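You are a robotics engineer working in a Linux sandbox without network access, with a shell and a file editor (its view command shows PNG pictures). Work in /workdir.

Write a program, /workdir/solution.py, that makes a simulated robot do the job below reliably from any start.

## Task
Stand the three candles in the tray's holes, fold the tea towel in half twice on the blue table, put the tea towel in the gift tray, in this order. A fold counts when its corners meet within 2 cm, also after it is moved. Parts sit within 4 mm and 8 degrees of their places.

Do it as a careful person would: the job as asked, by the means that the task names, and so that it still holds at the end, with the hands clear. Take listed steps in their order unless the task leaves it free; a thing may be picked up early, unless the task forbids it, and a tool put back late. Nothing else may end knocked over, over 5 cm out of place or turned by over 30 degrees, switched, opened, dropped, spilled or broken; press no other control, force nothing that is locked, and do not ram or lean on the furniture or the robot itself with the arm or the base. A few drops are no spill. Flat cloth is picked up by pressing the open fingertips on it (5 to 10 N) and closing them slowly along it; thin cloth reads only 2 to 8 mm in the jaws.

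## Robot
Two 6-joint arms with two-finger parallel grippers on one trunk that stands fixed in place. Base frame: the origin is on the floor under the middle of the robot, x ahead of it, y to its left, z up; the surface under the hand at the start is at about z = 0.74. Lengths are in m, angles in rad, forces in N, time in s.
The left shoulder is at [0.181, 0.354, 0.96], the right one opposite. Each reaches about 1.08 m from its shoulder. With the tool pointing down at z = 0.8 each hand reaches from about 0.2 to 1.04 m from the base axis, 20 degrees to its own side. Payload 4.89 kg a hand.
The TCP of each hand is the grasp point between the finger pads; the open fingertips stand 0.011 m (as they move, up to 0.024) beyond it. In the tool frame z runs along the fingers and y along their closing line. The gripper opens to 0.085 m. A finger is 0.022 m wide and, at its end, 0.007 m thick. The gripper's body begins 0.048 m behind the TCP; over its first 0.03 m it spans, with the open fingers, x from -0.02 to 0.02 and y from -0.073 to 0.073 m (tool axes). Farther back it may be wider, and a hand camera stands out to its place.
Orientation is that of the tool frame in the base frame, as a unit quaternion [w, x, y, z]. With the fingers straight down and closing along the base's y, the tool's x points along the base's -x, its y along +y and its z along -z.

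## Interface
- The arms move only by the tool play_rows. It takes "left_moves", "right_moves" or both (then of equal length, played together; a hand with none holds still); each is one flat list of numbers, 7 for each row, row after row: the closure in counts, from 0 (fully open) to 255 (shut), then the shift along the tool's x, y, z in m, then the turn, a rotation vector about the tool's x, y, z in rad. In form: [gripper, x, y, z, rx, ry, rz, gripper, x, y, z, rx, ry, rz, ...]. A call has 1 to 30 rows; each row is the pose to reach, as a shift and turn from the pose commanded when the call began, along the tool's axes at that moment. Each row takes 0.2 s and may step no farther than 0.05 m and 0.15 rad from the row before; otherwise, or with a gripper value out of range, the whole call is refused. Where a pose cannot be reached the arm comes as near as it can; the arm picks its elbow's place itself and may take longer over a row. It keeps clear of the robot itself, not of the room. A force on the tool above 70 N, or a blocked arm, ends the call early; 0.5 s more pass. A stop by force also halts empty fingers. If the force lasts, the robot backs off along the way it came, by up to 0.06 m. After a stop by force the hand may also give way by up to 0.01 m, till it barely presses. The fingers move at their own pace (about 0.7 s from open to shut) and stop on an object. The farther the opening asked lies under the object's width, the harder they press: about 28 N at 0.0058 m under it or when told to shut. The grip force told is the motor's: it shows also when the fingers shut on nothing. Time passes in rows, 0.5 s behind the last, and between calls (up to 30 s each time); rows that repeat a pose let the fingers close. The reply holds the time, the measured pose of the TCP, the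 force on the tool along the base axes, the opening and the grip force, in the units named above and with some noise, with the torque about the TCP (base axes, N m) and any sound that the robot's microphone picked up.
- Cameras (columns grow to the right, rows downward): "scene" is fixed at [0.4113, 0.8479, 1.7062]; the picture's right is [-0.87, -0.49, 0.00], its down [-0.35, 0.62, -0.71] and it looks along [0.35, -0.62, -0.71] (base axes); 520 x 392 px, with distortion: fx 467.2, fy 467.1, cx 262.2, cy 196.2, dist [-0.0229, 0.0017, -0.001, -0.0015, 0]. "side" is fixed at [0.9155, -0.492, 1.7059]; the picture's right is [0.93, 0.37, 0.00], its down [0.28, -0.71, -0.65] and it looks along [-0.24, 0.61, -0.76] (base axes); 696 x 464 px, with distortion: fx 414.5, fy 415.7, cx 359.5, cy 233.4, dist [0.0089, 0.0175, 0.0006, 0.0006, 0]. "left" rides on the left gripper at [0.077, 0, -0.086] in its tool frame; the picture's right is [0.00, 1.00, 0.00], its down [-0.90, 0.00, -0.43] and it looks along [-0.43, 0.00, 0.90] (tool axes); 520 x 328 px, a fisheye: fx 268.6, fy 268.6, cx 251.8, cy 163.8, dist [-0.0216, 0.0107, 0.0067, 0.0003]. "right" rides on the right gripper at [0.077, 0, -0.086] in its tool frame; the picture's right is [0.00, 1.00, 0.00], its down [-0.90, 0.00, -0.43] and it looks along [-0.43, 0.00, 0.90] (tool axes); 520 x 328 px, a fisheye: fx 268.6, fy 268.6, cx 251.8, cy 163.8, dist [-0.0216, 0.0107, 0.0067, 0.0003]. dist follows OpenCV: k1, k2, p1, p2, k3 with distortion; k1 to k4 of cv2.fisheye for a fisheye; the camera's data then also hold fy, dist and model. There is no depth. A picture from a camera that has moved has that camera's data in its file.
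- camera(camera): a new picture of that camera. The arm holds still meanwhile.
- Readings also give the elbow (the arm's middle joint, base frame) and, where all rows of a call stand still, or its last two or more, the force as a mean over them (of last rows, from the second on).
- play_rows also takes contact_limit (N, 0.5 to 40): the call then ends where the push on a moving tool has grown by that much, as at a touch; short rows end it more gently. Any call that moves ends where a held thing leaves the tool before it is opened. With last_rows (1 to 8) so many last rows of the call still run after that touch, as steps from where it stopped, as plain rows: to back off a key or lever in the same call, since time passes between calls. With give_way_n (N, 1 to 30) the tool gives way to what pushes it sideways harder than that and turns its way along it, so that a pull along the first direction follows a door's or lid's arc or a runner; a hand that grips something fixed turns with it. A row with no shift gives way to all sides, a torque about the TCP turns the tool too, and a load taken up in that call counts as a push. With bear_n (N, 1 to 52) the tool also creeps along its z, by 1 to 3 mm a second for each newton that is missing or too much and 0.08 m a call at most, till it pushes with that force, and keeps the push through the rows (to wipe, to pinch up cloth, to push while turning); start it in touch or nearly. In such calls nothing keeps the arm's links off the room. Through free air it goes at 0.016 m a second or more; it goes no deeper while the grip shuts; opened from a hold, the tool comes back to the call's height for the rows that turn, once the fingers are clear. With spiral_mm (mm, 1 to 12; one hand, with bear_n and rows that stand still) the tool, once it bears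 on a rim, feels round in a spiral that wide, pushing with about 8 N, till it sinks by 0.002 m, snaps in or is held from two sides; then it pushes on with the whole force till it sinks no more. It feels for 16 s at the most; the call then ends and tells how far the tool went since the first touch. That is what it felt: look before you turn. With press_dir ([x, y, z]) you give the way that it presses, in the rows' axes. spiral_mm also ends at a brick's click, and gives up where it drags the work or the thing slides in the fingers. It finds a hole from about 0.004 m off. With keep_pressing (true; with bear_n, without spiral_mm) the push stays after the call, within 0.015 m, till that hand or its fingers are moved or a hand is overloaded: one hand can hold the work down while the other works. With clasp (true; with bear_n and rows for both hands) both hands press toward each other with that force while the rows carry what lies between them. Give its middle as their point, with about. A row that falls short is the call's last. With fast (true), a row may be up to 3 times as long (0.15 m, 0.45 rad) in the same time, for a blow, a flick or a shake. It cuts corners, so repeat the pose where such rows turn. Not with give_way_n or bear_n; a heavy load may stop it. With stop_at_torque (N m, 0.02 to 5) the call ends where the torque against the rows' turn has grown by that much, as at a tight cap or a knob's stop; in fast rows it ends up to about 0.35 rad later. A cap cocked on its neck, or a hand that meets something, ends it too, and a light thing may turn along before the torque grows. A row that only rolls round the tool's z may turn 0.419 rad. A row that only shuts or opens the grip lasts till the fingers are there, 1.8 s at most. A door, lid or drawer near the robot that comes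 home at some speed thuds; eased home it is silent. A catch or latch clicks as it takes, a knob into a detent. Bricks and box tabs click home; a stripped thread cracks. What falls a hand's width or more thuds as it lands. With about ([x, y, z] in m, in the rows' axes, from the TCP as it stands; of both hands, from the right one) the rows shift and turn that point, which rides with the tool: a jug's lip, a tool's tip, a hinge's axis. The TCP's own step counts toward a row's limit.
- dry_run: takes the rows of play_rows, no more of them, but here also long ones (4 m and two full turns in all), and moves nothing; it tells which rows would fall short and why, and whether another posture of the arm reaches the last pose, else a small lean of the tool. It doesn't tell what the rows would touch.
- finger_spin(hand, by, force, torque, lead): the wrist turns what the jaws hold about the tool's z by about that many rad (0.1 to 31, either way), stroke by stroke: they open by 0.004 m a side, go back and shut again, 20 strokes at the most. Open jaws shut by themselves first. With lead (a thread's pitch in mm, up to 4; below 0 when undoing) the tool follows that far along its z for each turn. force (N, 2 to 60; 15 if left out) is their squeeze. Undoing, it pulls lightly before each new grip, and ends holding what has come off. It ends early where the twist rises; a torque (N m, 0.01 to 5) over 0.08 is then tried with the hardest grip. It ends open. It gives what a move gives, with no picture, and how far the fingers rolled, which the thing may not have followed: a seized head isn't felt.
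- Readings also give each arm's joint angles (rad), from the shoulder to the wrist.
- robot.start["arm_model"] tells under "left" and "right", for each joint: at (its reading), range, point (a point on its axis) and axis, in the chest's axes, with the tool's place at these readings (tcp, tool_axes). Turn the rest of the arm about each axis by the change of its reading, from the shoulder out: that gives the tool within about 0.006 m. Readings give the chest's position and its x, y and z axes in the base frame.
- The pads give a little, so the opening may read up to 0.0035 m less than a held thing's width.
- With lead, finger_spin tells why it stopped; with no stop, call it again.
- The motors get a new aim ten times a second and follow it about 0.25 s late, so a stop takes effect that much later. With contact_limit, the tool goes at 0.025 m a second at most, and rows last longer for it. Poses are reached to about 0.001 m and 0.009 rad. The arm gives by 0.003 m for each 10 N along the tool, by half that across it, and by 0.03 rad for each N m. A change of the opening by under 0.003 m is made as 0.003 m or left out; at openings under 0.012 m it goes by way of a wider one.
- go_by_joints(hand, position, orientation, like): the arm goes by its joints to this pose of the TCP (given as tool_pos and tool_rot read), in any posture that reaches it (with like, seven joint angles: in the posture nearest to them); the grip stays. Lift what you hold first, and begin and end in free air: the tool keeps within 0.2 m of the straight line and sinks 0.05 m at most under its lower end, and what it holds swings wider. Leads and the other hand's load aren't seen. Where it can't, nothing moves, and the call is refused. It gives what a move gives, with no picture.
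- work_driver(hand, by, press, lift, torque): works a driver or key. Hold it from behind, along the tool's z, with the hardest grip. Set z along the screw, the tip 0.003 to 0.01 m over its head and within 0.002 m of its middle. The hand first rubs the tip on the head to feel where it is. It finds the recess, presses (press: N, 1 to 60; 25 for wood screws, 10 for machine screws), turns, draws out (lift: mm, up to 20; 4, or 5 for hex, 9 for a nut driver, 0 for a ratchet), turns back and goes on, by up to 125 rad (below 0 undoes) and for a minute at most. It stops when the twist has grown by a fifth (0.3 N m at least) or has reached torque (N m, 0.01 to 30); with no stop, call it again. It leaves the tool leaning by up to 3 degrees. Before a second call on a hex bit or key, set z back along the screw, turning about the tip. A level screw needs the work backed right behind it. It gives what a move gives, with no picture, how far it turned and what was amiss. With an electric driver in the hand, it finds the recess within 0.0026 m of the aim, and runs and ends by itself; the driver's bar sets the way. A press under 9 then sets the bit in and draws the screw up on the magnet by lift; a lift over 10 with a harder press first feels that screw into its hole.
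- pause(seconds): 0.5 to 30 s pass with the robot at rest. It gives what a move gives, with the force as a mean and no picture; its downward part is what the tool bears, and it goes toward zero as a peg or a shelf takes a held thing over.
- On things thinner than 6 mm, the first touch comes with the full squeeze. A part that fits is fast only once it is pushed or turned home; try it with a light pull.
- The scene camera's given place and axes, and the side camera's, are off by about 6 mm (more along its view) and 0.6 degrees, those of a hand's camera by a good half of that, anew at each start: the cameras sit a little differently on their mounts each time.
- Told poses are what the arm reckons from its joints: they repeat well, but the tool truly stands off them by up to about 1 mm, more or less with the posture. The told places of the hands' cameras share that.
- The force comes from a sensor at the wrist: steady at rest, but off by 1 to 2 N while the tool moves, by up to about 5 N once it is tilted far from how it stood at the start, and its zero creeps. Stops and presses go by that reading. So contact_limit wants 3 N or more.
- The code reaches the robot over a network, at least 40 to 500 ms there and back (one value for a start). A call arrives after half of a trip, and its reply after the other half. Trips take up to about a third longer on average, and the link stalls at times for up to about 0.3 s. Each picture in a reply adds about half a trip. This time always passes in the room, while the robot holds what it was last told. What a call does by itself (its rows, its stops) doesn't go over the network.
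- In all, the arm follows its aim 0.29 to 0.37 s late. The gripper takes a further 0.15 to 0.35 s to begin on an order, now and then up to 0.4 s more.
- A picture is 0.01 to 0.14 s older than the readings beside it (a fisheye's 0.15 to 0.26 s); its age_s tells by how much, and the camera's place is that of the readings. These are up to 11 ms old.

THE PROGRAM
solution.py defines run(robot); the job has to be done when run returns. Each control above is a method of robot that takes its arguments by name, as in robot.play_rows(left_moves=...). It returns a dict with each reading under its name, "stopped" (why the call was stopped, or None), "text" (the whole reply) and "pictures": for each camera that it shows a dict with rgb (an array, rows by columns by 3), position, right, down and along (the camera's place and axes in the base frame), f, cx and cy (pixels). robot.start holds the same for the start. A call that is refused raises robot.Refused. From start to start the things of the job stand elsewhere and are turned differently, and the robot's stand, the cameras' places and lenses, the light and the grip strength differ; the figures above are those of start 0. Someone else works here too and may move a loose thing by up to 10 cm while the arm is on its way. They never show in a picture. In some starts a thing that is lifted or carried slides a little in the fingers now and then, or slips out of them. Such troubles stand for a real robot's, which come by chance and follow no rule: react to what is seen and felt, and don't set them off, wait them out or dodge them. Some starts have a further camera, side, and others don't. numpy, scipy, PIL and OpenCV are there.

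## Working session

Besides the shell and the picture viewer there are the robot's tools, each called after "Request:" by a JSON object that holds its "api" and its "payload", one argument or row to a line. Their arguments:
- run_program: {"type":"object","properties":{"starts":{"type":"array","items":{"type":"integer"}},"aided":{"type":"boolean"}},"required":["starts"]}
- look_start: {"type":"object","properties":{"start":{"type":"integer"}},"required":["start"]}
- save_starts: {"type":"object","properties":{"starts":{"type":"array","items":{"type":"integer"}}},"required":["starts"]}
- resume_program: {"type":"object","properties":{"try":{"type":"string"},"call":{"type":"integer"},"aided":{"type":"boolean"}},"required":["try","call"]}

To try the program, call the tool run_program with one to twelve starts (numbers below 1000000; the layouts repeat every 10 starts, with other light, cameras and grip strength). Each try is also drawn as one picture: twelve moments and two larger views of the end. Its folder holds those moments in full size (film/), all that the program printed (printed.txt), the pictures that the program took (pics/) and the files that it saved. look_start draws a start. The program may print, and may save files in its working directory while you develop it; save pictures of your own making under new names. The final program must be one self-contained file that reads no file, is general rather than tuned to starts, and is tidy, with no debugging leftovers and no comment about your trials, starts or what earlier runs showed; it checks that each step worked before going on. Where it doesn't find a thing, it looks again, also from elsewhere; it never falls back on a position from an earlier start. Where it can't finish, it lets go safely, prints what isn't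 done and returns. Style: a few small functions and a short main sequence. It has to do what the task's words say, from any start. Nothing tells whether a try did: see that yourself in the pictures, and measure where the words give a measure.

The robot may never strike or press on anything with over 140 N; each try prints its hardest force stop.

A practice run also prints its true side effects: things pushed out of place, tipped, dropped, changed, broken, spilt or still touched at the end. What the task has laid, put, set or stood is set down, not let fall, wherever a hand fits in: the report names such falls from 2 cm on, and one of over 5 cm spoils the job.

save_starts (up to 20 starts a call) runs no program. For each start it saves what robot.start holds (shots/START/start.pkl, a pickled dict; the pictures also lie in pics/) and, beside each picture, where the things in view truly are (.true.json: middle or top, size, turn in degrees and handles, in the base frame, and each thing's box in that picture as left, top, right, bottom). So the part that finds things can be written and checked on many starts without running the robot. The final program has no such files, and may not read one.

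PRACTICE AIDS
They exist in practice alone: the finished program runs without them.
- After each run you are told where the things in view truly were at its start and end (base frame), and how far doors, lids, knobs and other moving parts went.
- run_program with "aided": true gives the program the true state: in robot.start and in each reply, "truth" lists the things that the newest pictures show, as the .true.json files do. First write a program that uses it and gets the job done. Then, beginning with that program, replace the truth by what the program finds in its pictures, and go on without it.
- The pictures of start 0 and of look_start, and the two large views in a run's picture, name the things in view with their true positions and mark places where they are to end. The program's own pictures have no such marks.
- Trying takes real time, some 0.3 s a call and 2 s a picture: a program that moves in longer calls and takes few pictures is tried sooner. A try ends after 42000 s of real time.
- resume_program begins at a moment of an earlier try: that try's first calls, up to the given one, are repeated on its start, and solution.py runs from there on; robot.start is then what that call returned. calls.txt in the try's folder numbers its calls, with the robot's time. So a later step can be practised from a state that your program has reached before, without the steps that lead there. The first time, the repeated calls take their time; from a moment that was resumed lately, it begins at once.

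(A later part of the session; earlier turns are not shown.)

```bash
cd /workdir && cat src/view.py src/scene.py devhead.py
```

```text
class View:
    """A picture with its camera's geometry."""

    def __init__(self, picture, shift=(0, 0, 0)):
        self.rgb = np.asarray(picture["rgb"], np.float32)
        self.lens = picture
        self.axes = np.array([picture["right"], picture["down"], picture["along"]], float)
        self.position = np.array(picture["position"], float) + shift
        self.clear = np.ones(self.rgb.shape[:2], np.float32)

    def hide_fingers(self, place, tool, width):
        """Marks the pixels that the hand's own fingers cover, and those outside the lens's circle."""
        pad, tip = width / 2, 0.026 - 1.8 * width ** 2
        finger = np.array([[x * half, y, z] for x in (-1, 1) for half, y, z in (
            (0.013, pad - 0.002, tip), (0.013, pad + 0.01, tip), (0.02, pad + 0.04, tip - 0.035),
            (0.02, pad - 0.002, -0.045), (0.02, pad + 0.06, -0.06))])
        for side in (1, -1):
            outline = cv2.convexHull(np.int32(self.pixels(place + finger * [1, side, 1] @ tool.T)))
            cv2.fillConvexPoly(self.clear, outline, 0)
        rows, columns = np.indices(self.clear.shape)
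        self.clear[(np.hypot(columns - self.lens["cx"], rows - self.lens["cy"]) > 1.05 * self.lens["f"])
                   | (rows > 0.9 * len(rows))] = 0

    def pixels(self, points):
        """Where points of the base frame appear: (column, row)."""
        lens = self.lens
        x, y, z = np.moveaxis((np.asarray(points, float) - self.position) @ self.axes.T, -1, 0)
        off_axis = np.hypot(x, y) + 1e-12
        angle = np.arctan2(off_axis, z)
        k = list(lens.get("dist", [0] * 5))
        if lens.get("model") == "fisheye":
            offset = angle * np.polyval([k[3], k[2], k[1], k[0], 1], angle ** 2)
        else:
            offset = np.tan(np.minimum(angle, 1.2))
            offset = offset * np.polyval([k[4], k[1], k[0], 1], offset ** 2)
        return np.stack([lens["cx"] - 0.5 + lens["f"] * offset * x / off_axis,
                         lens["cy"] - 0.5 + lens.get("fy", lens["f"]) * offset * y / off_axis], -1)

    def sample(self, image, points, outside=0):
        """The image's values at the places where these points appear."""
        spots = self.pixels(points).astype(np.float32)
        values = cv2.remap(image, spots.reshape(-1, spots.shape[-2], 2), None, cv2.INTER_LINEAR,
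                           borderValue=(outside,) * 4)
        return values.reshape(spots.shape[:-1] + image.shape[2:])

    def excess(self, more, less):
        """By what share one colour channel exceeds another, at each pixel."""
        a, b = self.rgb[..., "rgb".index(more)], self.rgb[..., "rgb".index(less)]
        return (a - b) / (a + b + 8)

    def blue(self):
        """From 0 to 1: how much each pixel looks like the table top."""
        return np.clip(np.minimum(self.excess("b", "r") / 0.14, self.excess("g", "r") / 0.08), 0, 1)

    def pink(self):
        """From 0 to 1: how much each pixel looks like the tray's insert or the towel's stripes."""
        return np.clip(np.minimum(self.excess("r", "g") / 0.3, self.excess("b", "g") / 0.08 + 0.3), 0, 1)

    def amber(self):
        """From 0 to 1: how much each pixel looks like the candles' glass."""
        return np.clip(np.minimum((self.excess("r", "g") - 0.15) / 0.06, (self.excess("g", "b") - 0.01) / 0.08), 0, 1)


def at_height(xy, z):
    xy = np.asarray(xy, float)
    return np.concatenate([xy, np.full(xy.shape[:-1] + (1,), z)], -1)


def best_shift(score, dimensions, span, steps=9):
    """The shift within +-span with the highest score (which takes many shifts at once), and that score."""
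    grid = np.stack(np.meshgrid(*[np.linspace(-1, 1, steps)] * dimensions), -1).reshape(-1, dimensions)
    shift = np.zeros(dimensions)
    while span > 0.0002:
        scores = score(shift + span * grid)
        shift, span = shift + span * grid[scores.argmax()], span * 2.5 / (steps - 1)
    return shift, scores.max()


def mount_error(view, place, tool, width):
    """How far the hand's camera sits from its told place (tool axes), from the outline of the open fingers."""
    def outline(grow):
        side, tip, pad = 0.011 + grow, 0.011 + grow, width / 2 - grow
        corners = np.array([[-side, pad, -0.012], [-side, pad, tip], [side, pad, tip],
                            [side, pad + 0.007 + 2 * grow, tip], [side, pad + 0.007 + 2 * grow, 0.002]])
        finger = np.vstack([np.linspace(a, b, 14)[2:-2] for a, b in zip(corners, corners[1:])])
        return place + np.vstack([finger, finger * [1, -1, 1]]) @ tool.T

    shade = np.log(cv2.GaussianBlur(view.rgb[..., 2], (0, 0), 0.8) + 40)

    def contrast(shifts):
        moved = (shifts @ tool.T)[:, None]
        step = view.sample(shade, outline(0.0006) - moved) - view.sample(shade, outline(-0.0006) - moved)
        return np.tanh(step / 0.4).mean(axis=1)

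    return best_shift(contrast, 3, 0.01, 21)


def circle(radius, count=48):
    return radius * towards(np.linspace(0, 2 * np.pi, count, endpoint=False)).T


def fit_disc(view, around, guess, radius, z, span=0.012):
    """The middle of a level disc that shows as a gap in the image `around`, and how clear its rim is."""
    def contrast(shifts):
        middles = (guess + shifts)[:, None]
        outer, inner = (view.sample(around, at_height(middles + circle(radius + d), z)) for d in (0.002, -0.002))
        return (outer - inner).mean(axis=1)

    shift, clarity = best_shift(contrast, 2, span, 13)
    return guess + shift, clarity


CANDLE_RADIUS, CANDLE_HEIGHT = 0.022, 0.071
TRAY_FLOOR, INSERT_TOP, TRAY_RIM = TABLE_Z + 0.005, TABLE_Z + 0.025, TABLE_Z + 0.04
HOLE_RADIUS, HOLE_PITCH = 0.023, 0.074


class Frame:
    """Plane coordinates: v runs along `deep`, and u to the left of it."""

    def __init__(self, origin, deep):
        self.origin, self.deep, self.left = np.array(origin, float), unit(deep), across(unit(deep))
        self.yaw = heading(deep)

    def at(self, u, v):
        return self.origin + np.multiply.outer(u, self.left) + np.multiply.outer(v, self.deep)

    def uv(self, xy):
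        return (np.asarray(xy)[..., :2] - self.origin) @ np.array([self.left, self.deep]).T

    def grid(self, u_range, v_range, step):
        return self.at(*np.meshgrid(np.arange(*u_range, step), np.arange(*v_range, step)))


def disc(radius):
    """A round kernel with this radius in pixels."""
    size = 2 * int(round(radius)) + 1
    return cv2.getStructuringElement(cv2.MORPH_ELLIPSE, (size, size))


def opened(mask, radius):
    return cv2.morphologyEx(mask.astype(np.uint8), cv2.MORPH_OPEN, disc(radius)) > 0


def closed(mask, radius):
    return cv2.morphologyEx(mask.astype(np.uint8), cv2.MORPH_CLOSE, disc(radius)) > 0


def largest(mask):
    labels, count = ndimage.label(mask)
    return labels == 1 + np.bincount(labels.ravel(), minlength=2)[1:].argmax()


def bounding_box(points):
    """Middle, direction of the long side, length and width of the smallest rectangle round these points."""
    corners = cv2.boxPoints(cv2.minAreaRect(np.float32(points))).astype(float)
    short, long = sorted((corners[1] - corners[0], corners[2] - corners[1]), key=np.linalg.norm)
    return corners.mean(axis=0), unit(long + 1e-9), np.linalg.norm(long), np.linalg.norm(short)


def table_points(views):
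    """The places in the table's plane that show the blue top."""
    grid = Frame((0, 0), (1, 0)).grid((-1.6, 1.6), (-0.6, 1.6), 0.005)
    blue = np.max([view.sample(view.blue(), at_height(grid, TABLE_Z)) for view in views], axis=0)
    return grid[largest(opened(blue > 0.5, 3))]


def find_table(views):
    """A frame at the middle of the table's near edge, or None."""
    points = table_points(views)
    if len(points) < 8000:
        return None
    middle, lengthwise, length, depth = bounding_box(points)
    deep = across(lengthwise) * np.sign(across(lengthwise) @ middle)
    table = Frame(middle - deep * depth / 2, deep)
    table.length, table.depth = length, depth
    return table


def table_grid(table, step, margin=0.0):
    return table.grid((-table.length / 2 + margin, table.length / 2 - margin), (margin, table.depth - margin), step)


def find_tray(view, table):
    """A frame at the middle hole of the insert, with the open part of the tray towards -v; or None."""
    grid = table_grid(table, 0.002)
    pink = opened(view.sample(view.pink(), at_height(grid, INSERT_TOP)) > 0.6, 2)
    insert = largest(closed(pink, 8)) & pink
    if insert.sum() < 1200:
        return None
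    middle, row, length, width = bounding_box(grid[insert])
    if not (0.2 < length < 0.26 and 0.055 < width < 0.13):
        return None
    sides = [Frame(middle, sign * across(row)) for sign in (1, -1)]
    wood = view.excess("g", "b")
    return max(sides, key=lambda tray: view.sample(wood, at_height(tray.grid((-0.08, 0.08), (-0.12, -0.07), 0.01),
                                                                   TRAY_FLOOR)).mean())


def in_tray(tray, xy, margin=0.0):
    u, v = np.moveaxis(tray.uv(xy), -1, 0)
    return (np.abs(u) < 0.118 + margin) & (v < 0.046 + margin) & (v > -0.334 - margin)


def on_tray_floor(tray, xy, margin=0.0):
    u, v = np.moveaxis(tray.uv(xy), -1, 0)
    return (np.abs(u) < 0.11 - margin) & (v < -0.046 - margin) & (v > margin - 0.328)


def tray_in_place(view, tray):
    """Whether the insert's front edge shows where it was, from end to end."""
    def pinkness(v, outside):
        return view.sample(view.pink(), at_height(tray.at(np.linspace(-0.102, 0.102, 30), v), INSERT_TOP), outside)

    view.dev = np.sort(pinkness(-0.031, 1))[1], np.sort(pinkness(-0.06, 0))[-2]  # dev
    return np.sum(pinkness(-0.031, 1) < 0.4) < 2 and np.sum(pinkness(-0.06, 0) > 0.6) < 2


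def lid_surround(view):
    """An image that is low on the candles' gold lids and high on the table."""
    return -np.clip(view.excess("r", "b"), -0.15, 0.15) / 0.3


def is_lid(view, middle, z):
    """Whether an even gold disc shows here."""
    lid = at_height(middle + np.vstack([circle(0.006), circle(0.012), circle(0.017)]), z)
    red, yellow = (view.sample(view.excess(*pair), lid) for pair in ("rg", "gb"))
    return np.mean((np.abs(red - 0.07) < 0.095) & (yellow > 0) & (yellow < 0.42)) > 0.85 and np.mean(yellow > 0.07) > 0.3


def find_candles(view, table, tray):
    """The candles that stand on the table, clearest first."""
    step, top = 0.002, TABLE_Z + CANDLE_HEIGHT
    grid = table.grid((-table.length / 2, table.length / 2), (-0.02, table.depth - 0.12), step)
    surround, blue = lid_surround(view), view.blue()
    radii = np.hypot(*np.mgrid[-14:15, -14:15]) * step
    inner, outer = (np.abs(radii - CANDLE_RADIUS - d) < 0.0015 for d in (-0.003, 0.003))
    rim = cv2.filter2D(view.sample(surround, at_height(grid, top)), -1, outer / outer.sum() - inner / inner.sum())
    peaks = (rim == ndimage.maximum_filter(rim, 31)) & (rim > 0.3) & ~in_tray(tray, grid, 0.01)
    candles = []
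    for spot in grid[peaks][np.argsort(-rim[peaks])]:
        middle, _ = fit_disc(view, surround, spot, CANDLE_RADIUS - 0.001, top, 0.004)
        beside = view.sample(blue, at_height(middle + circle(0.031), top)) > 0.5
        if is_lid(view, middle, top) and (beside & np.roll(beside, len(beside) // 2)).mean() > 0.06:
            candles.append(middle)
    return candles


def find_fallen(view, table, tray):
    """The likeliest candle that lies on its side: how like one it is, its middle and the way to its foot; or None."""
    grid = table_grid(table, 0.003, 0.012)
    amber, blue = view.amber() * view.clear, view.blue()
    glass = opened(view.sample(amber, at_height(grid, TABLE_Z + 1.6 * CANDLE_RADIUS)) > 0.5, 1)
    pale = np.clip(1 - np.abs(view.excess("r", "b")) / 0.2, 0, 1) * (1 - blue) * view.clear
    labels, count = ndimage.label(glass)
    fits = []
    for index in np.argsort(-np.bincount(labels.ravel())[1:])[:4] + 1:
        spot = grid[labels == index].mean(axis=0)
        z = (TRAY_FLOOR if in_tray(tray, spot) else TABLE_Z) + CANDLE_RADIUS

        def likeness(shifts):
            """shifts: x, y and a hundredth of the foot's direction."""
            foot = towards(100 * shifts[:, 2] + turn).T[:, None]
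            middle = (spot + shifts[:, :2])[:, None] + offset * foot

            def band(image, lengthwise, sideways, lift):
                a, b = (np.ravel(values)[:, None] for values in np.meshgrid(lengthwise, sideways))
                points = at_height(middle + a * foot + b * foot[..., ::-1] * [-1, 1], z + lift)
                return view.sample(image, points).mean(axis=1)

            top, whole = ([-0.012, -0.004, 0.004, 0.012], 0.018), np.linspace(-0.028, 0.028, 6)
            return (band(amber, [0.019, 0.025, 0.031], *top) + band(pale, [-0.008, 0, 0.008], *top)
                    + 0.5 * (band(amber, [-0.021], *top) - band(amber, [-0.032], *top))
                    + band(blue, whole, [-0.026, 0.026], 0) - band(blue, whole, [-0.018, 0.018], 0)
                    + 0.5 * (band(blue, [-0.04, 0.04], *top) - band(blue, [-0.032, 0.032], *top)))

        offset = -0.025
        for turn in np.arange(0, 2 * np.pi, 0.6):
            shift, score = best_shift(likeness, 3, 0.008, 7)
            foot = towards(100 * shift[2] + turn)
            fits.append((score, spot + shift[:2] + offset * foot, foot))
    return max(fits, key=lambda fit: fit[0], default=None)


def held_lid_height(view, pose):
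    """How high the lid of the candle between the fingers is, from where its far rim shows."""
    heights = pose[2] + np.arange(-0.02, 0.03, 0.001)
    rim = pose[:2] + CANDLE_RADIUS * towards(pose[3])
    gold = view.sample(view.excess("g", "b"), np.column_stack([np.tile(rim, (len(heights), 1)), heights]))
    return heights[np.cumsum(np.sign(gold - 0.09)).argmax()]


def report(arms, tag, frame=None):
    if not arms.truth:
        return arms.log(f"== {tag}")
    if not arms.thing("tea towel"):
        arms.truth = arms.robot.camera(camera="scene").get("truth") or arms.truth
        arms.calls += 1
    if not arms.thing("tea towel"):
        return arms.log(f"== {tag}: unseen")
    t = arms.thing("tea towel")[0]
    c = np.array(t["own_corners"])
    arms.true = c.copy()
    apart = np.linalg.norm(c[:, None] - c, axis=-1)
    if frame is not None:
        c[:, :2] = frame.uv(c); c[:, 2] -= CLOTH_Z
    arms.log(f"== {tag}: {np.round(c * 1000).astype(int).tolist()} open {t['lies_open']} top {t['top_z']} pairs {np.sort(np.round(1000 * apart[np.triu_indices(4, 1)]).astype(int)).tolist()}")


def side_look(arms, tag, frame=None):
    if arms.truth:
        arms.truth = arms.robot.camera(camera="scene").get("truth") or arms.truth
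        arms.calls += 1
        report(arms, tag, frame)


def snap(arms, tag, frame=None, hand="right"):
    if arms.truth:
        arms.tag = tag
        arms.look(hand)
        report(arms, tag, frame)
```

```bash
cd /workdir && cat src/candles.py
```

```text
CANDLE_GRIP = CANDLE_HEIGHT - 0.012  # the grasp point above the candle's foot
CLEAR_Z = TABLE_Z + 0.14  # empty fingers pass over everything at this height
FAR_AWAY = (9, 9)
VIEWPOINTS = [(0, 0), (0.12, 0.08), (-0.12, -0.08), (0.08, -0.1)]  # shifts of a survey: to the left, and outwards


class Scene:
    """What is known of the table and the things on it."""

    def __init__(self, table, tray):
        self.table, self.tray = table, tray
        self.candles, self.seated, self.neighbours, self.clutter = [], [], [], np.zeros((0, 2))
        self.fixtures = None

    def room(self, points, ignoring):
        """How far these points are from the things on the table, but for the one at `ignoring`."""
        others = self.clutter[(np.linalg.norm(self.clutter - ignoring, axis=1) > 0.075)
                              & ~in_tray(self.tray, self.clutter, 0.04)]
        rims = [candle + circle(CANDLE_RADIUS) for candle in self.neighbours]
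        return spatial.KDTree(np.vstack([others, *rims, *self.seated, FAR_AWAY])).query(points)[0]


def reach_pose(hand, xy, z, most=0.95, turn=0.0):
    """The pose at this point with the least tilt that the arm reaches; None if there is none."""
    for lean in np.arange(0, most + 0.01, 0.05):
        pose = pose_at((*xy, z), bearing(hand, xy) + turn, lean)
        if spare_reach(hand, pose) > (0.012 if lean < 0.62 else 0.003):
            return pose
    return None


def nearer_hand(xy):
    return min(HANDS, key=lambda hand: distance_to(hand, xy))


def raised(pose, z):
    return np.array([*pose[:2], z, *pose[3:]])


def route(arms, hand, goal):
    """The way of an empty hand to a pose: up first, and down last."""
    here = arms.aim[hand]
    return [within_reach(hand, raised(pose, CLEAR_Z)) for pose in (here, goal) if pose[2] < CLEAR_Z - 0.01] + [goal]


def least_gap(poses, stages):
    """How near the arms come when the hands go from these poses through these stages."""
    gaps = []
    for stage in stages:
        ends = {**poses, **stage}
        gaps.append(arm_gap({hand: np.linspace(poses[hand], ends[hand], 12) for hand in HANDS}).min())
        poses = ends
    return min(gaps)


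def go(arms, goals, opening=JAW_SPAN):
    """Takes the empty hands to their poses, or to rest; one after the other where they might meet."""
    poses = {**arms.rest, **goals}
    turns = [[{hand: poses[hand]} for hand in order] for order in itertools.permutations(HANDS)]
    plans = [[poses], *turns, *([{hand: arms.rest[hand] for hand in last}, first, last] for first, last in turns)]
    for stage in max(plans, key=lambda plan: min(least_gap(arms.aim, plan), 0.25)):
        for _ in range(3):
            arms.move({hand: route(arms, hand, pose) for hand, pose in stage.items()}, jaws=dict.fromkeys(goals, opening))
            if arms.are_at(stage, 0.025):
                break
        else:
            arms.log("STUCK")  # dev
            raise Amiss


def look_at(arms, targets, distance, yaw=None, slant=0.3, offset=0.3):
    """A view of each hand's target from this near, or from as near as the arm gets."""
    def nearest_pose(hand):
        poses = (view_pose(hand, targets[hand], distance + more, yaw, slant, offset) for more in (0, 0.1, 0.2, 0.4))
        return next((pose for pose in poses if pose is not None), arms.rest[hand])

    go(arms, {hand: nearest_pose(hand) for hand in targets})
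    return [arms.look(hand) for hand in targets]


def survey(arms, middle, yaw, attempt=0, distance=0.6):
    """One view of each half of the table; from other places with each attempt."""
    left, out = VIEWPOINTS[attempt % len(VIEWPOINTS)]
    frame = Frame(middle, towards(yaw))
    targets = {hand: at_height(frame.at(left + 0.27 * SIDE[hand], out), TABLE_Z) for hand in HANDS}
    return look_at(arms, targets, distance, yaw, 0.3, 0.2)


def note_things(scene, views):
    """Updates the standing candles and the covered places of the table from these views."""
    scene.candles = []
    for view in views:
        for candle in find_candles(view, scene.table, scene.tray):
            if (np.linalg.norm(candle - view.position[:2]) < 0.65 and any(reach_pose(hand, candle, CLEAR_Z) is not None for hand in HANDS)
                    and all(np.linalg.norm(candle - known) > 0.035 for known in scene.candles)):
                scene.candles.append(candle)
    grid = table_grid(scene.table, 0.005, 0.015)
    blue = np.max([view.sample(view.blue(), at_height(grid, TABLE_Z)) for view in views], axis=0)
    scene.clutter = grid[opened(blue < 0.4, 2)]


def find_scene(arms):
    """Finds the table, the tray and the candles; None if they aren't to be seen."""
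    start = [View(picture) for picture in arms.robot.start["pictures"].values()]
    middle = np.median(table_points(start), axis=0)
    for attempt in range(len(VIEWPOINTS)):
        views = survey(arms, middle - 0.12 * unit(middle), heading(middle), attempt)
        table = find_table(views)
        trays = [tray for view in views if table and (tray := find_tray(view, table))]
        if trays:
            arms.rest = {hand: rest_pose(hand, bearing(hand, table.at(SIDE[hand] * table.length / 2, 0))) for hand in HANDS}
            scene = Scene(table, trays[-1])
            note_things(scene, views)
            back = scene.clutter[table.uv(scene.clutter)[:, 1] > table.depth - 0.15]
            scene.fixtures = spatial.KDTree(np.vstack([back, FAR_AWAY]))
            pickle.dump(dict(table=vars(scene.table), tray=vars(scene.tray), back=back), open("scene.pkl", "wb"))  # dev
            return scene
    return None


def free_spot(scene, candle, hands, reach, room, edge=0.08):
    """A place for this candle on the table, with room round it and within reach of these hands."""
    grid = table_grid(scene.table, 0.01, edge).reshape(-1, 2)
    grid = grid[~in_tray(scene.tray, grid, room)]
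    far = np.max([distance_to(hand, grid) for hand in hands], axis=0)
    cost = (8 * np.maximum(far - reach, 0) + 10 * (far > reach + 0.115) + 0.5 * np.linalg.norm(grid - candle, axis=1)
            - 25 * np.minimum(scene.room(grid, candle), room))
    return grid[cost.argmin()]


def carry_way(scene, hand, start, end):
    """The way of a candle's foot from start to end: round what lies between or, failing that, over it."""
    ways = []
    for detour in np.arange(-0.24, 0.25, 0.03):
        share = np.linspace(0, 1, int((np.linalg.norm(end - start) + 2 * abs(detour)) / 0.035) + 2)[:, None]
        way = start + share * (end - start) + detour * np.sin(np.pi * share) * across(unit(end - start))
        height = np.where(in_tray(scene.tray, way, 0.065), TRAY_RIM + 0.022, TABLE_Z + 0.022)
        height[1:-1][scene.room(way[1:-1], start) < 0.05] = TABLE_Z + 0.11
        height = np.maximum(height, ndimage.maximum_filter1d(height, 3) - 0.02)
        depth, far = scene.table.uv(way)[:, 1], distance_to(hand, way)
        astray = depth.min() < min(0.06, depth[0], depth[-1]) or far.max() > max(0.88, far[0], far[-1])
        ways.append((np.sum(height - TABLE_Z) + 9 * astray * abs(detour) / 0.03, np.column_stack([way, height])))
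    return min(ways, key=lambda entry: entry[0])[1]


def holds_candle(arms, hand):
    return 0.036 < arms.width(hand) < 0.05


def sight_candle(arms, scene, hand, spot):
    """Looks closely for a standing candle near this spot and returns its exact place, or None."""
    for _ in range(3):
        view, = look_at(arms, {hand: at_height(spot, TABLE_Z + CANDLE_HEIGHT)}, 0.23)
        seen = [candle for candle in find_candles(view, scene.table, scene.tray) if np.linalg.norm(candle - spot) < 0.15]
        nearest, *scene.neighbours = sorted(seen, key=lambda candle: np.linalg.norm(candle - spot)) or [None]
        if nearest is None or np.linalg.norm(nearest - spot) < 0.03:
            return nearest
        spot = nearest
    return None


def grip_turn(scene, hand, spot):
    """How far the hand is to turn from the arm's direction so that its fingers pass the candles nearby."""
    def room(turn):
        fingers = spot + np.outer([-0.04, 0.04], across(towards(bearing(hand, spot) + turn)))
        return spatial.distance.cdist(fingers, [*scene.neighbours, FAR_AWAY]).min()

    turns = [turn for turn in (0, 0.4, -0.4, 0.8, -0.8, 1.2, -1.2) if reach_pose(hand, spot, CLEAR_Z, turn=turn) is not None]
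    return max(turns, key=lambda turn: min(room(turn), 0.044), default=0)


def grasp_candle(arms, hand, pose, opening=0.068):
    go(arms, {hand: raised(pose, pose[2] + 0.04)}, opening)
    if not arms.move({hand: [pose]}, contact_limit=5):
        arms.grip({hand: 0.03})
    arms.log(f"grasp {pose}", hand)  # dev
    return holds_candle(arms, hand)


def carry_candle(arms, scene, hand, start, end, floor):
    """Takes the candle at start and brings it over end. Returns whether the hand still holds it."""
    turn = grip_turn(scene, hand, start)
    poses = [reach_pose(hand, xy, z, turn=by) for xy, by in ((start, turn), (end, 0)) for z in (TABLE_Z + CANDLE_GRIP, CLEAR_Z)]
    if any(pose is None for pose in poses):
        return False
    tilt = max(pose[4] for pose in poses)
    feet = [(*start, TABLE_Z), *carry_way(scene, hand, start, end), (*end, floor + 0.035)]
    turns = np.interp(range(len(feet)), [2, len(feet) - 0.99], [turn, 0])
    way = [pose_at((x, y, z + CANDLE_GRIP), bearing(hand, (x, y)) + by, tilt) for (x, y, z), by in zip(feet, turns)]
    if grasp_candle(arms, hand, way[0]):
        arms.move({hand: way[1:]})
    arms.log(f"carried to {end} top {max(f[2] for f in feet):.3f}", hand)  # dev
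    return holds_candle(arms, hand)


def let_go(arms, hand):
    arms.grip({hand: max(0.056, arms.jaws[hand])})
    arms.move({hand: [raised(arms.aim[hand], max(CLEAR_Z, arms.aim[hand][2]))]})


def lower(arms, hand, z, force=6):
    """Lowers the hand towards this height till what it holds touches."""
    arms.move({hand: [raised(arms.aim[hand], z - 0.004)]}, contact_limit=force)
    arms.log("lowered " + arms.text()[:40], hand)  # dev


def seat_candle(arms, hand):
    """Lowers the held candle into the hole under it, feeling for the hole if it meets the rim. Returns whether it is in."""
    def seated():
        return (arms.pose(hand)[2] < TRAY_FLOOR + CANDLE_GRIP + 0.005
                or held_lid_height(arms.look(hand), arms.pose(hand)) < TRAY_FLOOR + CANDLE_HEIGHT + 0.006)

    for force in (6, 12):
        lower(arms, hand, TRAY_FLOOR + CANDLE_GRIP, force)
        if seated():
            return True
    down = axes(arms.aim[hand]).T @ [0, 0, -1]
    arms.play({hand: [(arms.aim[hand], arms.jaws[hand])] * 2}, bear_n=8, spiral_mm=5, press_dir=list(map(float, down)))
    arms.log("spiral " + arms.text(), hand)  # dev
    return seated()


def put_back(arms, hand, spot):
    """Stands the held candle on the table again."""
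    back = pose_at((*spot, TABLE_Z + CANDLE_GRIP + 0.035), bearing(hand, spot), arms.aim[hand][4])
    arms.move({hand: [within_reach(hand, raised(pose, CLEAR_Z + 0.04)) for pose in (arms.aim[hand], back)] + [back]})
    arms.log("PUT BACK")  # dev
    lower(arms, hand, TABLE_Z + CANDLE_GRIP)


def sight_holes(arms, scene):
    """Looks closely at the insert; returns the places of its empty holes, or None if it isn't seen."""
    for distance in (0.26, 0.26, 0.45, 0.26):
        view, = look_at(arms, {"right": at_height(scene.tray.origin, INSERT_TOP)}, distance, scene.tray.yaw, 0.2, 0.25)
        expected, tray = scene.tray.origin, find_tray(view, scene.table)
        scene.tray = tray or scene.tray
        if tray and distance < 0.3 and np.linalg.norm(tray.origin - expected) < 0.04:
            shade = np.log(view.rgb[..., 0] + 10)
            fits = [fit_disc(view, shade, tray.at(k * HOLE_PITCH, 0.003), HOLE_RADIUS, INSERT_TOP) for k in (-1, 0, 1)]
            scene.seated = [tray.at(k * HOLE_PITCH, 0) for k, (_, clarity) in zip((-1, 0, 1), fits) if clarity <= 0.35]
            arms.log(f"holes {fits}")  # dev
            return [hole for hole, clarity in fits if clarity > 0.35]
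    return None


def relay_candle(arms, scene, spot):
    """The left hand brings a candle to where the right one reaches it; returns that place, or None."""
    spot = sight_candle(arms, scene, "left", spot)
    if spot is None:
        return None
    relay = free_spot(scene, spot, HANDS, 0.9, 0.07)
    scene.clutter = scene.clutter[np.linalg.norm(scene.clutter - spot, axis=1) > 0.05]
    held = carry_candle(arms, scene, "left", spot, relay, TABLE_Z)
    if held:
        lower(arms, "left", TABLE_Z + CANDLE_GRIP)
    let_go(arms, "left")
    return relay if held else None


def fetch_candle(arms, scene, spot, hole):
    """Stands the candle near this spot in the hole. Returns whether all went as meant."""
    if reach_pose("right", spot, CLEAR_Z, most=0.5) is None:
        spot = relay_candle(arms, scene, spot)
    if spot is None or (spot := sight_candle(arms, scene, "right", spot)) is None:
        return False
    held = carry_candle(arms, scene, "right", spot, hole, INSERT_TOP)
    scene.clutter = scene.clutter[np.linalg.norm(scene.clutter - spot, axis=1) > 0.05]
    seated = held and tray_in_place(arms.look("right"), scene.tray) and seat_candle(arms, "right")
    if not seated and holds_candle(arms, "right"):
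        put_back(arms, "right", spot)
    let_go(arms, "right")
    return seated


def lying_grip(middle, foot, floor):
    """The grip across a lying candle that leans most towards its foot: that lean, the hand and the pose."""
    place = (*(middle - 0.015 * foot), floor + CANDLE_RADIUS + 0.01)
    for sign in (1, -1):
        for lean in np.arange(0.5, -0.61, -0.05):
            for hand in reversed(HANDS):
                pose = pose_at(place, near_bearing(hand, place, heading(sign * foot)), sign * lean)
                if min(spare_reach(hand, pose), spare_reach(hand, raised(pose, CLEAR_Z))) > 0.012:
                    return min(lean, sign), hand, pose
    return None


def stand_up_candle(arms, scene, views):
    """Stands a fallen candle up again or, if no hand can lean enough for that, lays it where one can."""
    hints = [hint for view in views if (hint := find_fallen(view, scene.table, scene.tray))]
    if not hints:
        return
    middle = max(hints, key=lambda hint: hint[0])[1]
    floor = TRAY_FLOOR if in_tray(scene.tray, middle) else TABLE_Z
    view, = look_at(arms, {nearer_hand(middle): at_height(middle, floor)}, 0.3, slant=0.05, offset=0.2)
    fallen = find_fallen(view, scene.table, scene.tray)
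    arms.log(f"fallen {fallen} {fallen and lying_grip(*fallen[1:], floor)}")  # dev
    if not fallen or fallen[0] < 2.2 or not (grip := lying_grip(*fallen[1:], floor)):
        return
    lean, hand, start = grip
    spot = free_spot(scene, middle, [hand], 0.78, 0.15, edge=0.18)
    yaw = bearing(hand, spot) + np.copysign(np.pi / 2, start[3] - bearing(hand, start))
    end = (pose_at((*spot, TABLE_Z + 0.052), yaw, lean - np.pi / 2) if lean > 0.19
           else pose_at((*spot, TABLE_Z + 0.032), yaw, start[4]))
    if grasp_candle(arms, hand, start, 0.058):
        arms.move({hand: [raised(start, CLEAR_Z), raised(end, CLEAR_Z + 0.02), raised(end, end[2] + 0.025)]})
        lower(arms, hand, end[2] - 0.01)
    let_go(arms, hand)


def place_candle(arms, scene, holes, attempt):
    """One try at filling the first of these holes; it looks for the candles first if none are known."""
    if not scene.candles or not holes:
        views = survey(arms, scene.table.at(0.03, 0.22), scene.table.yaw, attempt)
        note_things(scene, views)
        arms.log(f"candles {scene.candles}")  # dev
        if not scene.candles or not holes:
            stand_up_candle(arms, scene, views)
            return
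    scene.candles.sort(key=lambda candle: -distance_to("right", candle))
    if not fetch_candle(arms, scene, scene.candles.pop(), holes[0]):
        scene.candles = []


def place_candles(arms, scene):
    """Returns whether all three holes have their candles."""
    for attempt in range(16):
        with contextlib.suppress(Amiss):
            holes = sight_holes(arms, scene)
            if holes == []:
                return True
            place_candle(arms, scene, holes, attempt)
    return False
```

```bash
cd /workdir && ls -d runs/* | sed 's/runs\///' | tr '\n' ' '; echo; cat exp_r12.py | head -60; cat mkscenes.py; ls -la --time-style=full-iso runs | awk '{print $7,$9}' | grep -E '0(2[4-9]|3[0-6])_' | awk -F'[ _]' '!s[$2]++'
```

```text
002_start1 003_start8 004_start8 005_start8 006_start0 006_start1 006_start11 006_start14 006_start2 006_start3 006_start4 006_start5 006_start6 006_start7 006_start8 006_start9 007_start20 007_start21 007_start22 007_start23 007_start24 007_start25 007_start26 007_start27 007_start28 007_start29 008_start30 008_start31 008_start32 008_start33 008_start34 008_start35 008_start36 008_start37 008_start38 008_start39 009_start40 009_start41 009_start42 009_start43 009_start44 009_start45 009_start46 009_start47 009_start48 009_start49 010_start50 010_start51 010_start52 010_start53 010_start54 010_start55 010_start56 010_start57 010_start58 010_start59 010_start60 010_start62 011_start61 011_start63 011_start64 011_start65 011_start66 011_start67 011_start68 011_start69 011_start70 011_start71 011_start72 011_start73 012_start1 013_start74 013_start75 013_start76 013_start77 013_start78 013_start79 013_start80 013_start81 013_start82 013_start83 013_start90 013_start91 014_start79 015_start76 016_start76 017_start100 017_start101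 017_start102 017_start103 017_start104 017_start105 017_start106 017_start107 017_start108 017_start109 017_start110 017_start111 018_start76 019_start76 020_start76 021_start76 022_start76 023_start76 024_start76 025_start76 026_start76 027_start76 028_start76 029_start76 030_start120 030_start121 030_start122 030_start123 030_start124 030_start125 030_start126 030_start127 030_start128 030_start129 030_start130 030_start131 031_start127 032_start127 033_start127 034_start127 035_start140 035_start141 035_start142 035_start143 035_start144 035_start145 035_start146 035_start147 035_start148 035_start149 035_start150 035_start151 036_start160 036_start161 036_start162 036_start163 036_start164 036_start165 036_start166 036_start167 036_start168 036_start169 036_start170 036_start171 


def inspect(arms, scene, frame, v, tag):
    arms.tag = tag
    cloth = see_packet(arms, scene, frame, v)
    if not arms.thing("tea towel"):
        side_look(arms, "x")
    report(arms, tag, frame)
    arms.log(f"MISFIT {1000 * packet_misfit(cloth):.0f} {getattr(cloth, 'dev', cloth.share)}")
    return cloth


def run(robot):
    arms, scene, p = resumed(robot)
    cloth = see(arms, scene, "s0")
    edge = max(cloth.straight_edges(), key=lambda edge: edge.deep @ scene.table.deep)
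    tail = fold_lengthwise(arms, scene, edge)
    if not tail:
        return see(arms, scene, "s1")
    strip = see_strip(arms, scene, tail) or tail
    folded = fold_across(arms, scene, strip)
    if not folded:
        return see(arms, scene, "s2")
    tail, side = folded
    cloth = inspect(arms, scene, tail, 0.11, "packet")
    if packet_misfit(cloth) < 0.05 and (hold := take_packet(arms, scene, near_edge(cloth, tail, PACKET_WIDTH), side)):
        lay_in_tray(arms, hold.on(scene.tray))
        inspect(arms, scene, scene.tray, -0.2, "tray")
# usage: mkscenes.py run:call ...   -> scenes.py
import pickle,sys,re,numpy as np,os
out={}
for a in sys.argv[1:]:
    d,call=a.split(':')
    p=pickle.load(open(f'runs/{d}/scene.pkl','rb'))
    clk=[float(l.split()[1]) for l in open(f'runs/{d}/calls.txt') if l.split()[0]==call][0]
    e=pickle.load(open(f'runs/{d}/edge.pkl','rb')) if os.path.exists(f'runs/{d}/edge.pkl') else None
    L=lambda v:[round(float(x),5) for x in v]
    out[a]=dict(table=[L(p['table']['origin']),L(p['table']['deep']),float(p['table']['length']),float(p['table']['depth'])],tray=[L(p['tray']['origin']),L(p['tray']['deep'])],back=[L(np.round(b,3)) for b in p['back'][::3]],clock=clk+0.7,right=[0,0,0],edge=e and [L(e['origin']),L(e['deep'])])
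open('scenes.py','w').write('SCENES = '+repr(out)+'\n')
22:01:02.318325651 024_start76
23:03:23.674483455 025_start76
23:28:41.286547465 026_start76
23:53:09.854609407 027_start76
00:18:39.578673928 028_start76
00:31:18.178705925 029_start76
02:16:45.778972812 030_start120
03:04:21.439093259 031_start127
03:59:32.691232922 032_start127
04:13:34.539268430 033_start127
04:36:16.707325884 034_start127
07:23:10.627748255 035_start140
13:19:46.164650683 036_start160
```

```bash
cd /workdir && for r in runs/036_*; do echo "--- $r"; grep -E '!FOLD|STRIP|PACKET|AMISS|LAY OUT|END|CANDLES|== (tail|strip|packet|tray)' $r/log.txt | cut -c1-230; done
```

```text
--- runs/036_start160
#68 [476s clk 133.1] CANDLES True
#218 [6591s clk 590.4] END the tea towel isn't folded twice and in the tray
--- runs/036_start161
#61 [393s clk 116.1] CANDLES True
#215 [6739s clk 605.7] END the tea towel isn't folded twice and in the tray
--- runs/036_start162
#88 [577s clk 165.4] CANDLES True
#128 [2030s clk 264.5] !FOLD anchor left
#151 [2513s clk 306.5] == tail [([-2, 2], 1.0), ([4, 6], 1.02)] span 0.492 far 0.296: [[245, 2, 0], [-246, -2, 0], [-247, 55, 69], [238, 61, 68]] open 0.56 top 0.81 pairs [89, 90, 485, 491, 493, 500]
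#157 [2629s clk 315.6] == strip: [[248, -8, 0], [-246, -1, 0], [-241, 1, 2], [245, 5, 2]] open 0.51 top 0.758 pairs [6, 13, 486, 488, 491, 493]
#157 [2629s clk 315.6] STRIP depths [176, 178, 180, 182, 182, 182] length 0.493
#181 [3321s clk 367.0] == tail [([-27, -17], 1.02), ([-23, 3], 1.05)] span 0.190 far 0.412: [[92, -2, 0], [60, 84, 83], [60, 87, 78], [65, 1, 0]] open 0.3 top 0.824 pairs [6, 27, 116, 117, 123, 124]
#181 [3321s clk 367.0] AMISS fold_across:1625
#181 [3321s clk 367.0] LAY OUT ['left', 'right']
#249 [5923s clk 570.0] END the tea towel isn't folded twice and in the tray
--- runs/036_start163
#97 [620s clk 176.8] CANDLES True
#206 [5255s clk 496.1] !FOLD anchor left
#224 [5600s clk 529.6] == tail [([16, 9], 0.85), ([-10, 1], 1.03)] span 0.488 far 0.296: [[-246, 0, 0], [238, -3, 0], [244, 52, 69], [-241, 62, 66]] open 0.54 top 0.811 pairs [88, 91, 484, 485, 488, 497]
#230 [5698s clk 539.4] == strip: [[-254, -13, 0], [231, -22, 0], [239, 3, 6], [-247, 4, 6]] open 0.52 top 0.759 pairs [19, 27, 479, 486, 486, 494]
#230 [5698s clk 539.4] STRIP depths [182, 186, 189, 189, 189, 186] length 0.494
#235 [5860s clk 552.6] AMISS check_strip:1591 < fold_lengthwise:1602
#235 [5860s clk 552.6] LAY OUT ['left', 'right']
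#241 [6105s clk 573.0] END the tea towel isn't folded twice and in the tray
--- runs/036_start164
#63 [507s clk 140.1] CANDLES True
#140 [4003s clk 382.9] !FOLD anchor right
#158 [4419s clk 420.3] == tail [([5, -2], 0.93), ([4, 6], 0.96)] span 0.485 far 0.296: [[250, 0, 0], [-235, -2, 2], [-236, 55, 69], [246, 63, 71]] open 0.55 top 0.813 pairs [88, 95, 482, 485, 490, 494]
#164 [4504s clk 432.0] == strip: [[251, 1, 0], [-237, -14, 2], [-244, 3, 1], [240, -1, 3]] open 0.51 top 0.758 pairs [12, 18, 477, 484, 488, 495]
#164 [4504s clk 432.0] STRIP depths [182, 182, 183, 179, 176, 176] length 0.496
#173 [4697s clk 459.0] AMISS take_edge:1520 < fold_across:1622
#211 [6100s clk 586.4] END the tea towel isn't folded twice and in the tray
--- runs/036_start165
#59 [401s clk 111.8] CANDLES True
#112 [2735s clk 259.4] !FOLD anchor left
#130 [3132s clk 291.3] == tail [([-3, 5], 1.0), ([3, 9], 0.95)] span 0.494 far 0.296: [[245, 0, 0], [-245, -3, 0], [-242, 51, 71], [243, 56, 70]] open 0.52 top 0.812 pairs [89, 90, 485, 490, 496, 496]
#136 [3255s clk 301.2] == strip: [[245, 0, 0], [-246, -3, 0], [-240, -1, 2], [247, 1, 1]] open 0.52 top 0.751 pairs [2, 7, 485, 487, 491, 493]
#136 [3255s clk 301.2] STRIP depths [178, 179, 180, 178, 177, 178] length 0.498
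#160 [3960s clk 353.0] == tail [([-27, -10], 1.04), ([-30, 12], 0.9)] span 0.175 far 0.412: [[83, -1, 0], [71, 86, 80], [71, 88, 76], [76, 1, 0]] open 0.29 top 0.821 pairs [4, 7, 116, 117, 118, 119]
#165 [4076s clk 363.8] == packet: [[84, -1, 1], [84, -1, 3], [83, 7, 6], [76, 1, 0]] open 0.26 top 0.773 pairs [2, 8, 9, 9, 9, 11]
#165 [4076s clk 363.8] PACKET box 256 x 188 fill 0.964 middle [ -7. 124.]
#184 [4623s clk 409.9] == tray: [[88, -64, 9], [89, -61, 6], [88, -64, 5], [75, -76, 10]] open 0.26 top 0.781 pairs [3, 4, 4, 17, 18, 20]
#184 [4623s clk 409.9] PACKET box 252 x 184 fill 0.961 middle [  -1. -188.]
#185 [4632s clk 413.7] END None
--- runs/036_start166
#62 [409s clk 118.6] CANDLES True
#89 [1620s clk 190.0] !FOLD anchor right
#112 [2005s clk 231.9] == tail [([-1, 3], 0.97), ([8, 11], 0.92)] span 0.487 far 0.296: [[249, 4, 0], [-239, 2, 2], [-243, 49, 72], [242, 58, 73]] open 0.51 top 0.814 pairs [84, 91, 485, 488, 490, 499]
#118 [2096s clk 241.2] == strip: [[249, 4, 0], [-239, 2, 0], [-247, -2, 2], [242, -2, 0]] open 0.51 top 0.751 pairs [9, 9, 481, 488, 489, 496]
#118 [2096s clk 241.2] STRIP depths [176, 175, 177, 178, 178, 179] length 0.498
#142 [2777s clk 294.1] == tail [([-21, 6], 0.94), ([-16, -8], 0.99)] span 0.178 far 0.412: [[-74, 75, 83], [-80, 2, 2], [-90, 3, 0], [-83, 78, 78]] open 0.28 top 0.824 pairs [10, 11, 107, 109, 109, 111]
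#147 [2893s clk 304.3] == packet: [[-81, -3, 3], [-79, 2, 2], [-90, 3, 0], [-87, 4, 5]] open 0.26 top 0.762 pairs [6, 6, 9, 9, 10, 11]
#147 [2893s clk 304.3] PACKET box 252 x 182 fill 0.985 middle [ -2. 123.]
#166 [3579s clk 349.4] == tray: [[-82, -59, 10], [-80, -64, 15], [-90, -70, 12], [-87, -62, 5]] open 0.26 top 0.779 pairs [7, 8, 11, 12, 12, 14]
#166 [3579s clk 349.4] PACKET box 252 x 182 fill 0.950 middle [  -5. -188.]
#167 [3587s clk 352.3] END None
--- runs/036_start167
#50 [350s clk 99.3] CANDLES True
#116 [3374s clk 291.1] !FOLD anchor left
#134 [3852s clk 325.5] == tail [([12, 4], 0.87), ([-12, 26], 1.01)] span 0.495 far 0.296: [[257, 59, 64], [-227, 33, 77], [-246, 1, 0], [246, -1, 3]] open 0.52 top 0.818 pairs [86, 86, 480, 485, 493, 511]
#140 [3964s clk 335.4] == strip: [[252, 5, 3], [-238, -9, 0], [-246, 1, 0], [247, -1, 0]] open 0.52 top 0.757 pairs [8, 13, 485, 490, 494, 498]
#140 [3964s clk 335.4] STRIP depths [182, 183, 182, 183, 181, 180] length 0.496
#163 [4558s clk 387.1] == tail [([-24, -29], 0.81), ([-38, 27], 0.86)] span 0.180 far 0.412: [[92, -1, 0], [62, 89, 78], [54, 88, 82], [89, -1, 3]] open 0.3 top 0.823 pairs [4, 9, 120, 123, 124, 127]
#168 [4650s clk 397.7] == packet: [[92, 0, 0], [86, 2, 4], [79, -4, 5], [89, -1, 2]] open 0.26 top 0.761 pairs [4, 5, 7, 10, 11, 15]
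#168 [4650s clk 397.7] PACKET box 255 x 187 fill 0.968 middle [ -1. 122.]
#187 [5182s clk 444.9] == tray: [[93, -65, 15], [86, -57, 8], [78, -54, 8], [89, -59, 10]] open 0.26 top 0.769 pairs [4, 8, 9, 12, 12, 19]
#187 [5182s clk 444.9] PACKET box 252 x 185 fill 0.959 middle [   8. -185.]
#188 [5190s clk 448.1] END None
--- runs/036_start168
#68 [450s clk 131.3] CANDLES True
#232 [6508s clk 602.0] END the tea towel isn't folded twice and in the tray
--- runs/036_start169
#59 [401s clk 114.4] CANDLES True
#99 [2074s clk 227.4] !FOLD anchor left
#117 [2486s clk 261.3] == tail [([20, 6], 0.75), ([-14, 5], 0.89)] span 0.488 far 0.296: [[255, 57, 67], [-232, 54, 73], [-244, -1, 0], [239, 0, 0]] open 0.55 top 0.814 pairs [89, 92, 480, 483, 487, 507]
#123 [2597s clk 271.4] == strip: [[241, 5, 0], [-244, -3, 4], [-247, -27, 0], [236, -3, 0]] open 0.52 top 0.758 pairs [9, 25, 480, 484, 485, 489]
#123 [2597s clk 271.4] STRIP depths [191, 190, 188, 180, 178, 174] length 0.495
#128 [2802s clk 285.3] AMISS check_strip:1591 < fold_lengthwise:1602
#128 [2802s clk 285.3] LAY OUT ['left', 'right']
#160 [4368s clk 380.0] !FOLD anchor left
#183 [4740s clk 425.6] == tail [([4, 4], 0.94), ([0, 10], 0.57)] span 0.490 far 0.296: [[-244, 50, 71], [242, 57, 69], [241, 0, 0], [-245, 4, 13]] open 0.54 top 0.812 pairs [73, 90, 486, 486, 492, 493]
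#189 [4817s clk 435.9] == strip: [[-240, 0, 3], [247, 4, 2], [241, -7, 0], [-247, 3, 0]] open 0.52 top 0.757 pairs [9, 12, 481, 487, 488, 494]
#189 [4817s clk 435.9] STRIP depths [178, 177, 177, 178, 178, 176] length 0.500
#214 [5374s clk 490.1] == tail [([-25, -7], 1.07), ([-29, -1], 0.85)] span 0.185 far 0.412: [[76, 86, 78], [88, 3, 0], [89, 0, 7], [70, 84, 84]] open 0.28 top 0.825 pairs [8, 9, 112, 115, 116, 118]
#219 [5473s clk 501.1] == packet: [[81, 2, 8], [88, 3, 0], [89, 0, 4], [79, -6, 4]] open 0.26 top 0.759 pairs [5, 9, 9, 11, 12, 13]
#219 [5473s clk 501.1] PACKET box 256 x 182 fill 0.983 middle [ -1. 123.]
#238 [6021s clk 547.9] == tray: [[82, -58, 5], [90, -75, 16], [91, -64, 7], [83, -55, 7]] open 0.26 top 0.766 pairs [4, 11, 12, 14, 22, 23]
#238 [6021s clk 547.9] PACKET box 254 x 184 fill 0.957 middle [   6. -187.]
#239 [6028s clk 551.0] END None
--- runs/036_start170
#72 [461s clk 129.6] CANDLES True
#99 [1687s clk 202.5] !FOLD anchor left
#122 [2085s clk 244.2] == tail [([1, -4], 0.87), ([4, 0], 0.91)] span 0.489 far 0.296: [[244, 2, 5], [-244, -1, 1], [-247, 57, 74], [239, 65, 68]] open 0.55 top 0.815 pairs [89, 93, 486, 488, 492, 499]
#128 [2188s clk 254.7] == strip: [[247, -9, 4], [-243, 0, 0], [-244, -3, 2], [247, 1, 4]] open 0.5 top 0.757 pairs [4, 10, 490, 490, 491, 491]
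#128 [2188s clk 254.7] STRIP depths [177, 178, 181, 177, 178, 178] length 0.496
#151 [2871s clk 302.5] == tail [([-17, 8], 0.8), ([-23, -15], 0.98)] span 0.184 far 0.412: [[76, -17, 0], [92, 78, 69], [97, 79, 69], [88, -2, 0]] open 0.29 top 0.816 pairs [5, 19, 106, 107, 118, 120]
#156 [2976s clk 312.5] == packet: [[76, -17, 3], [81, 8, 7], [82, 10, 10], [88, -2, 0]] open 0.27 top 0.762 pairs [4, 14, 17, 19, 26, 29]
#156 [2976s clk 312.5] PACKET box 280 x 186 fill 0.952 middle [ -1. 127.]
#156 [2976s clk 312.5] AMISS see_packet:1614 < fold_across:1628
#248 [6736s clk 595.6] END the tea towel isn't folded twice and in the tray
--- runs/036_start171
#57 [431s clk 129.2] CANDLES True
#194 [5739s clk 560.1] !FOLD anchor right
#202 [5864s clk 579.8] AMISS take_edge:1520 < fold_lengthwise:1599
#203 [5874s clk 585.3] END the tea towel isn't folded twice and in the tray
```

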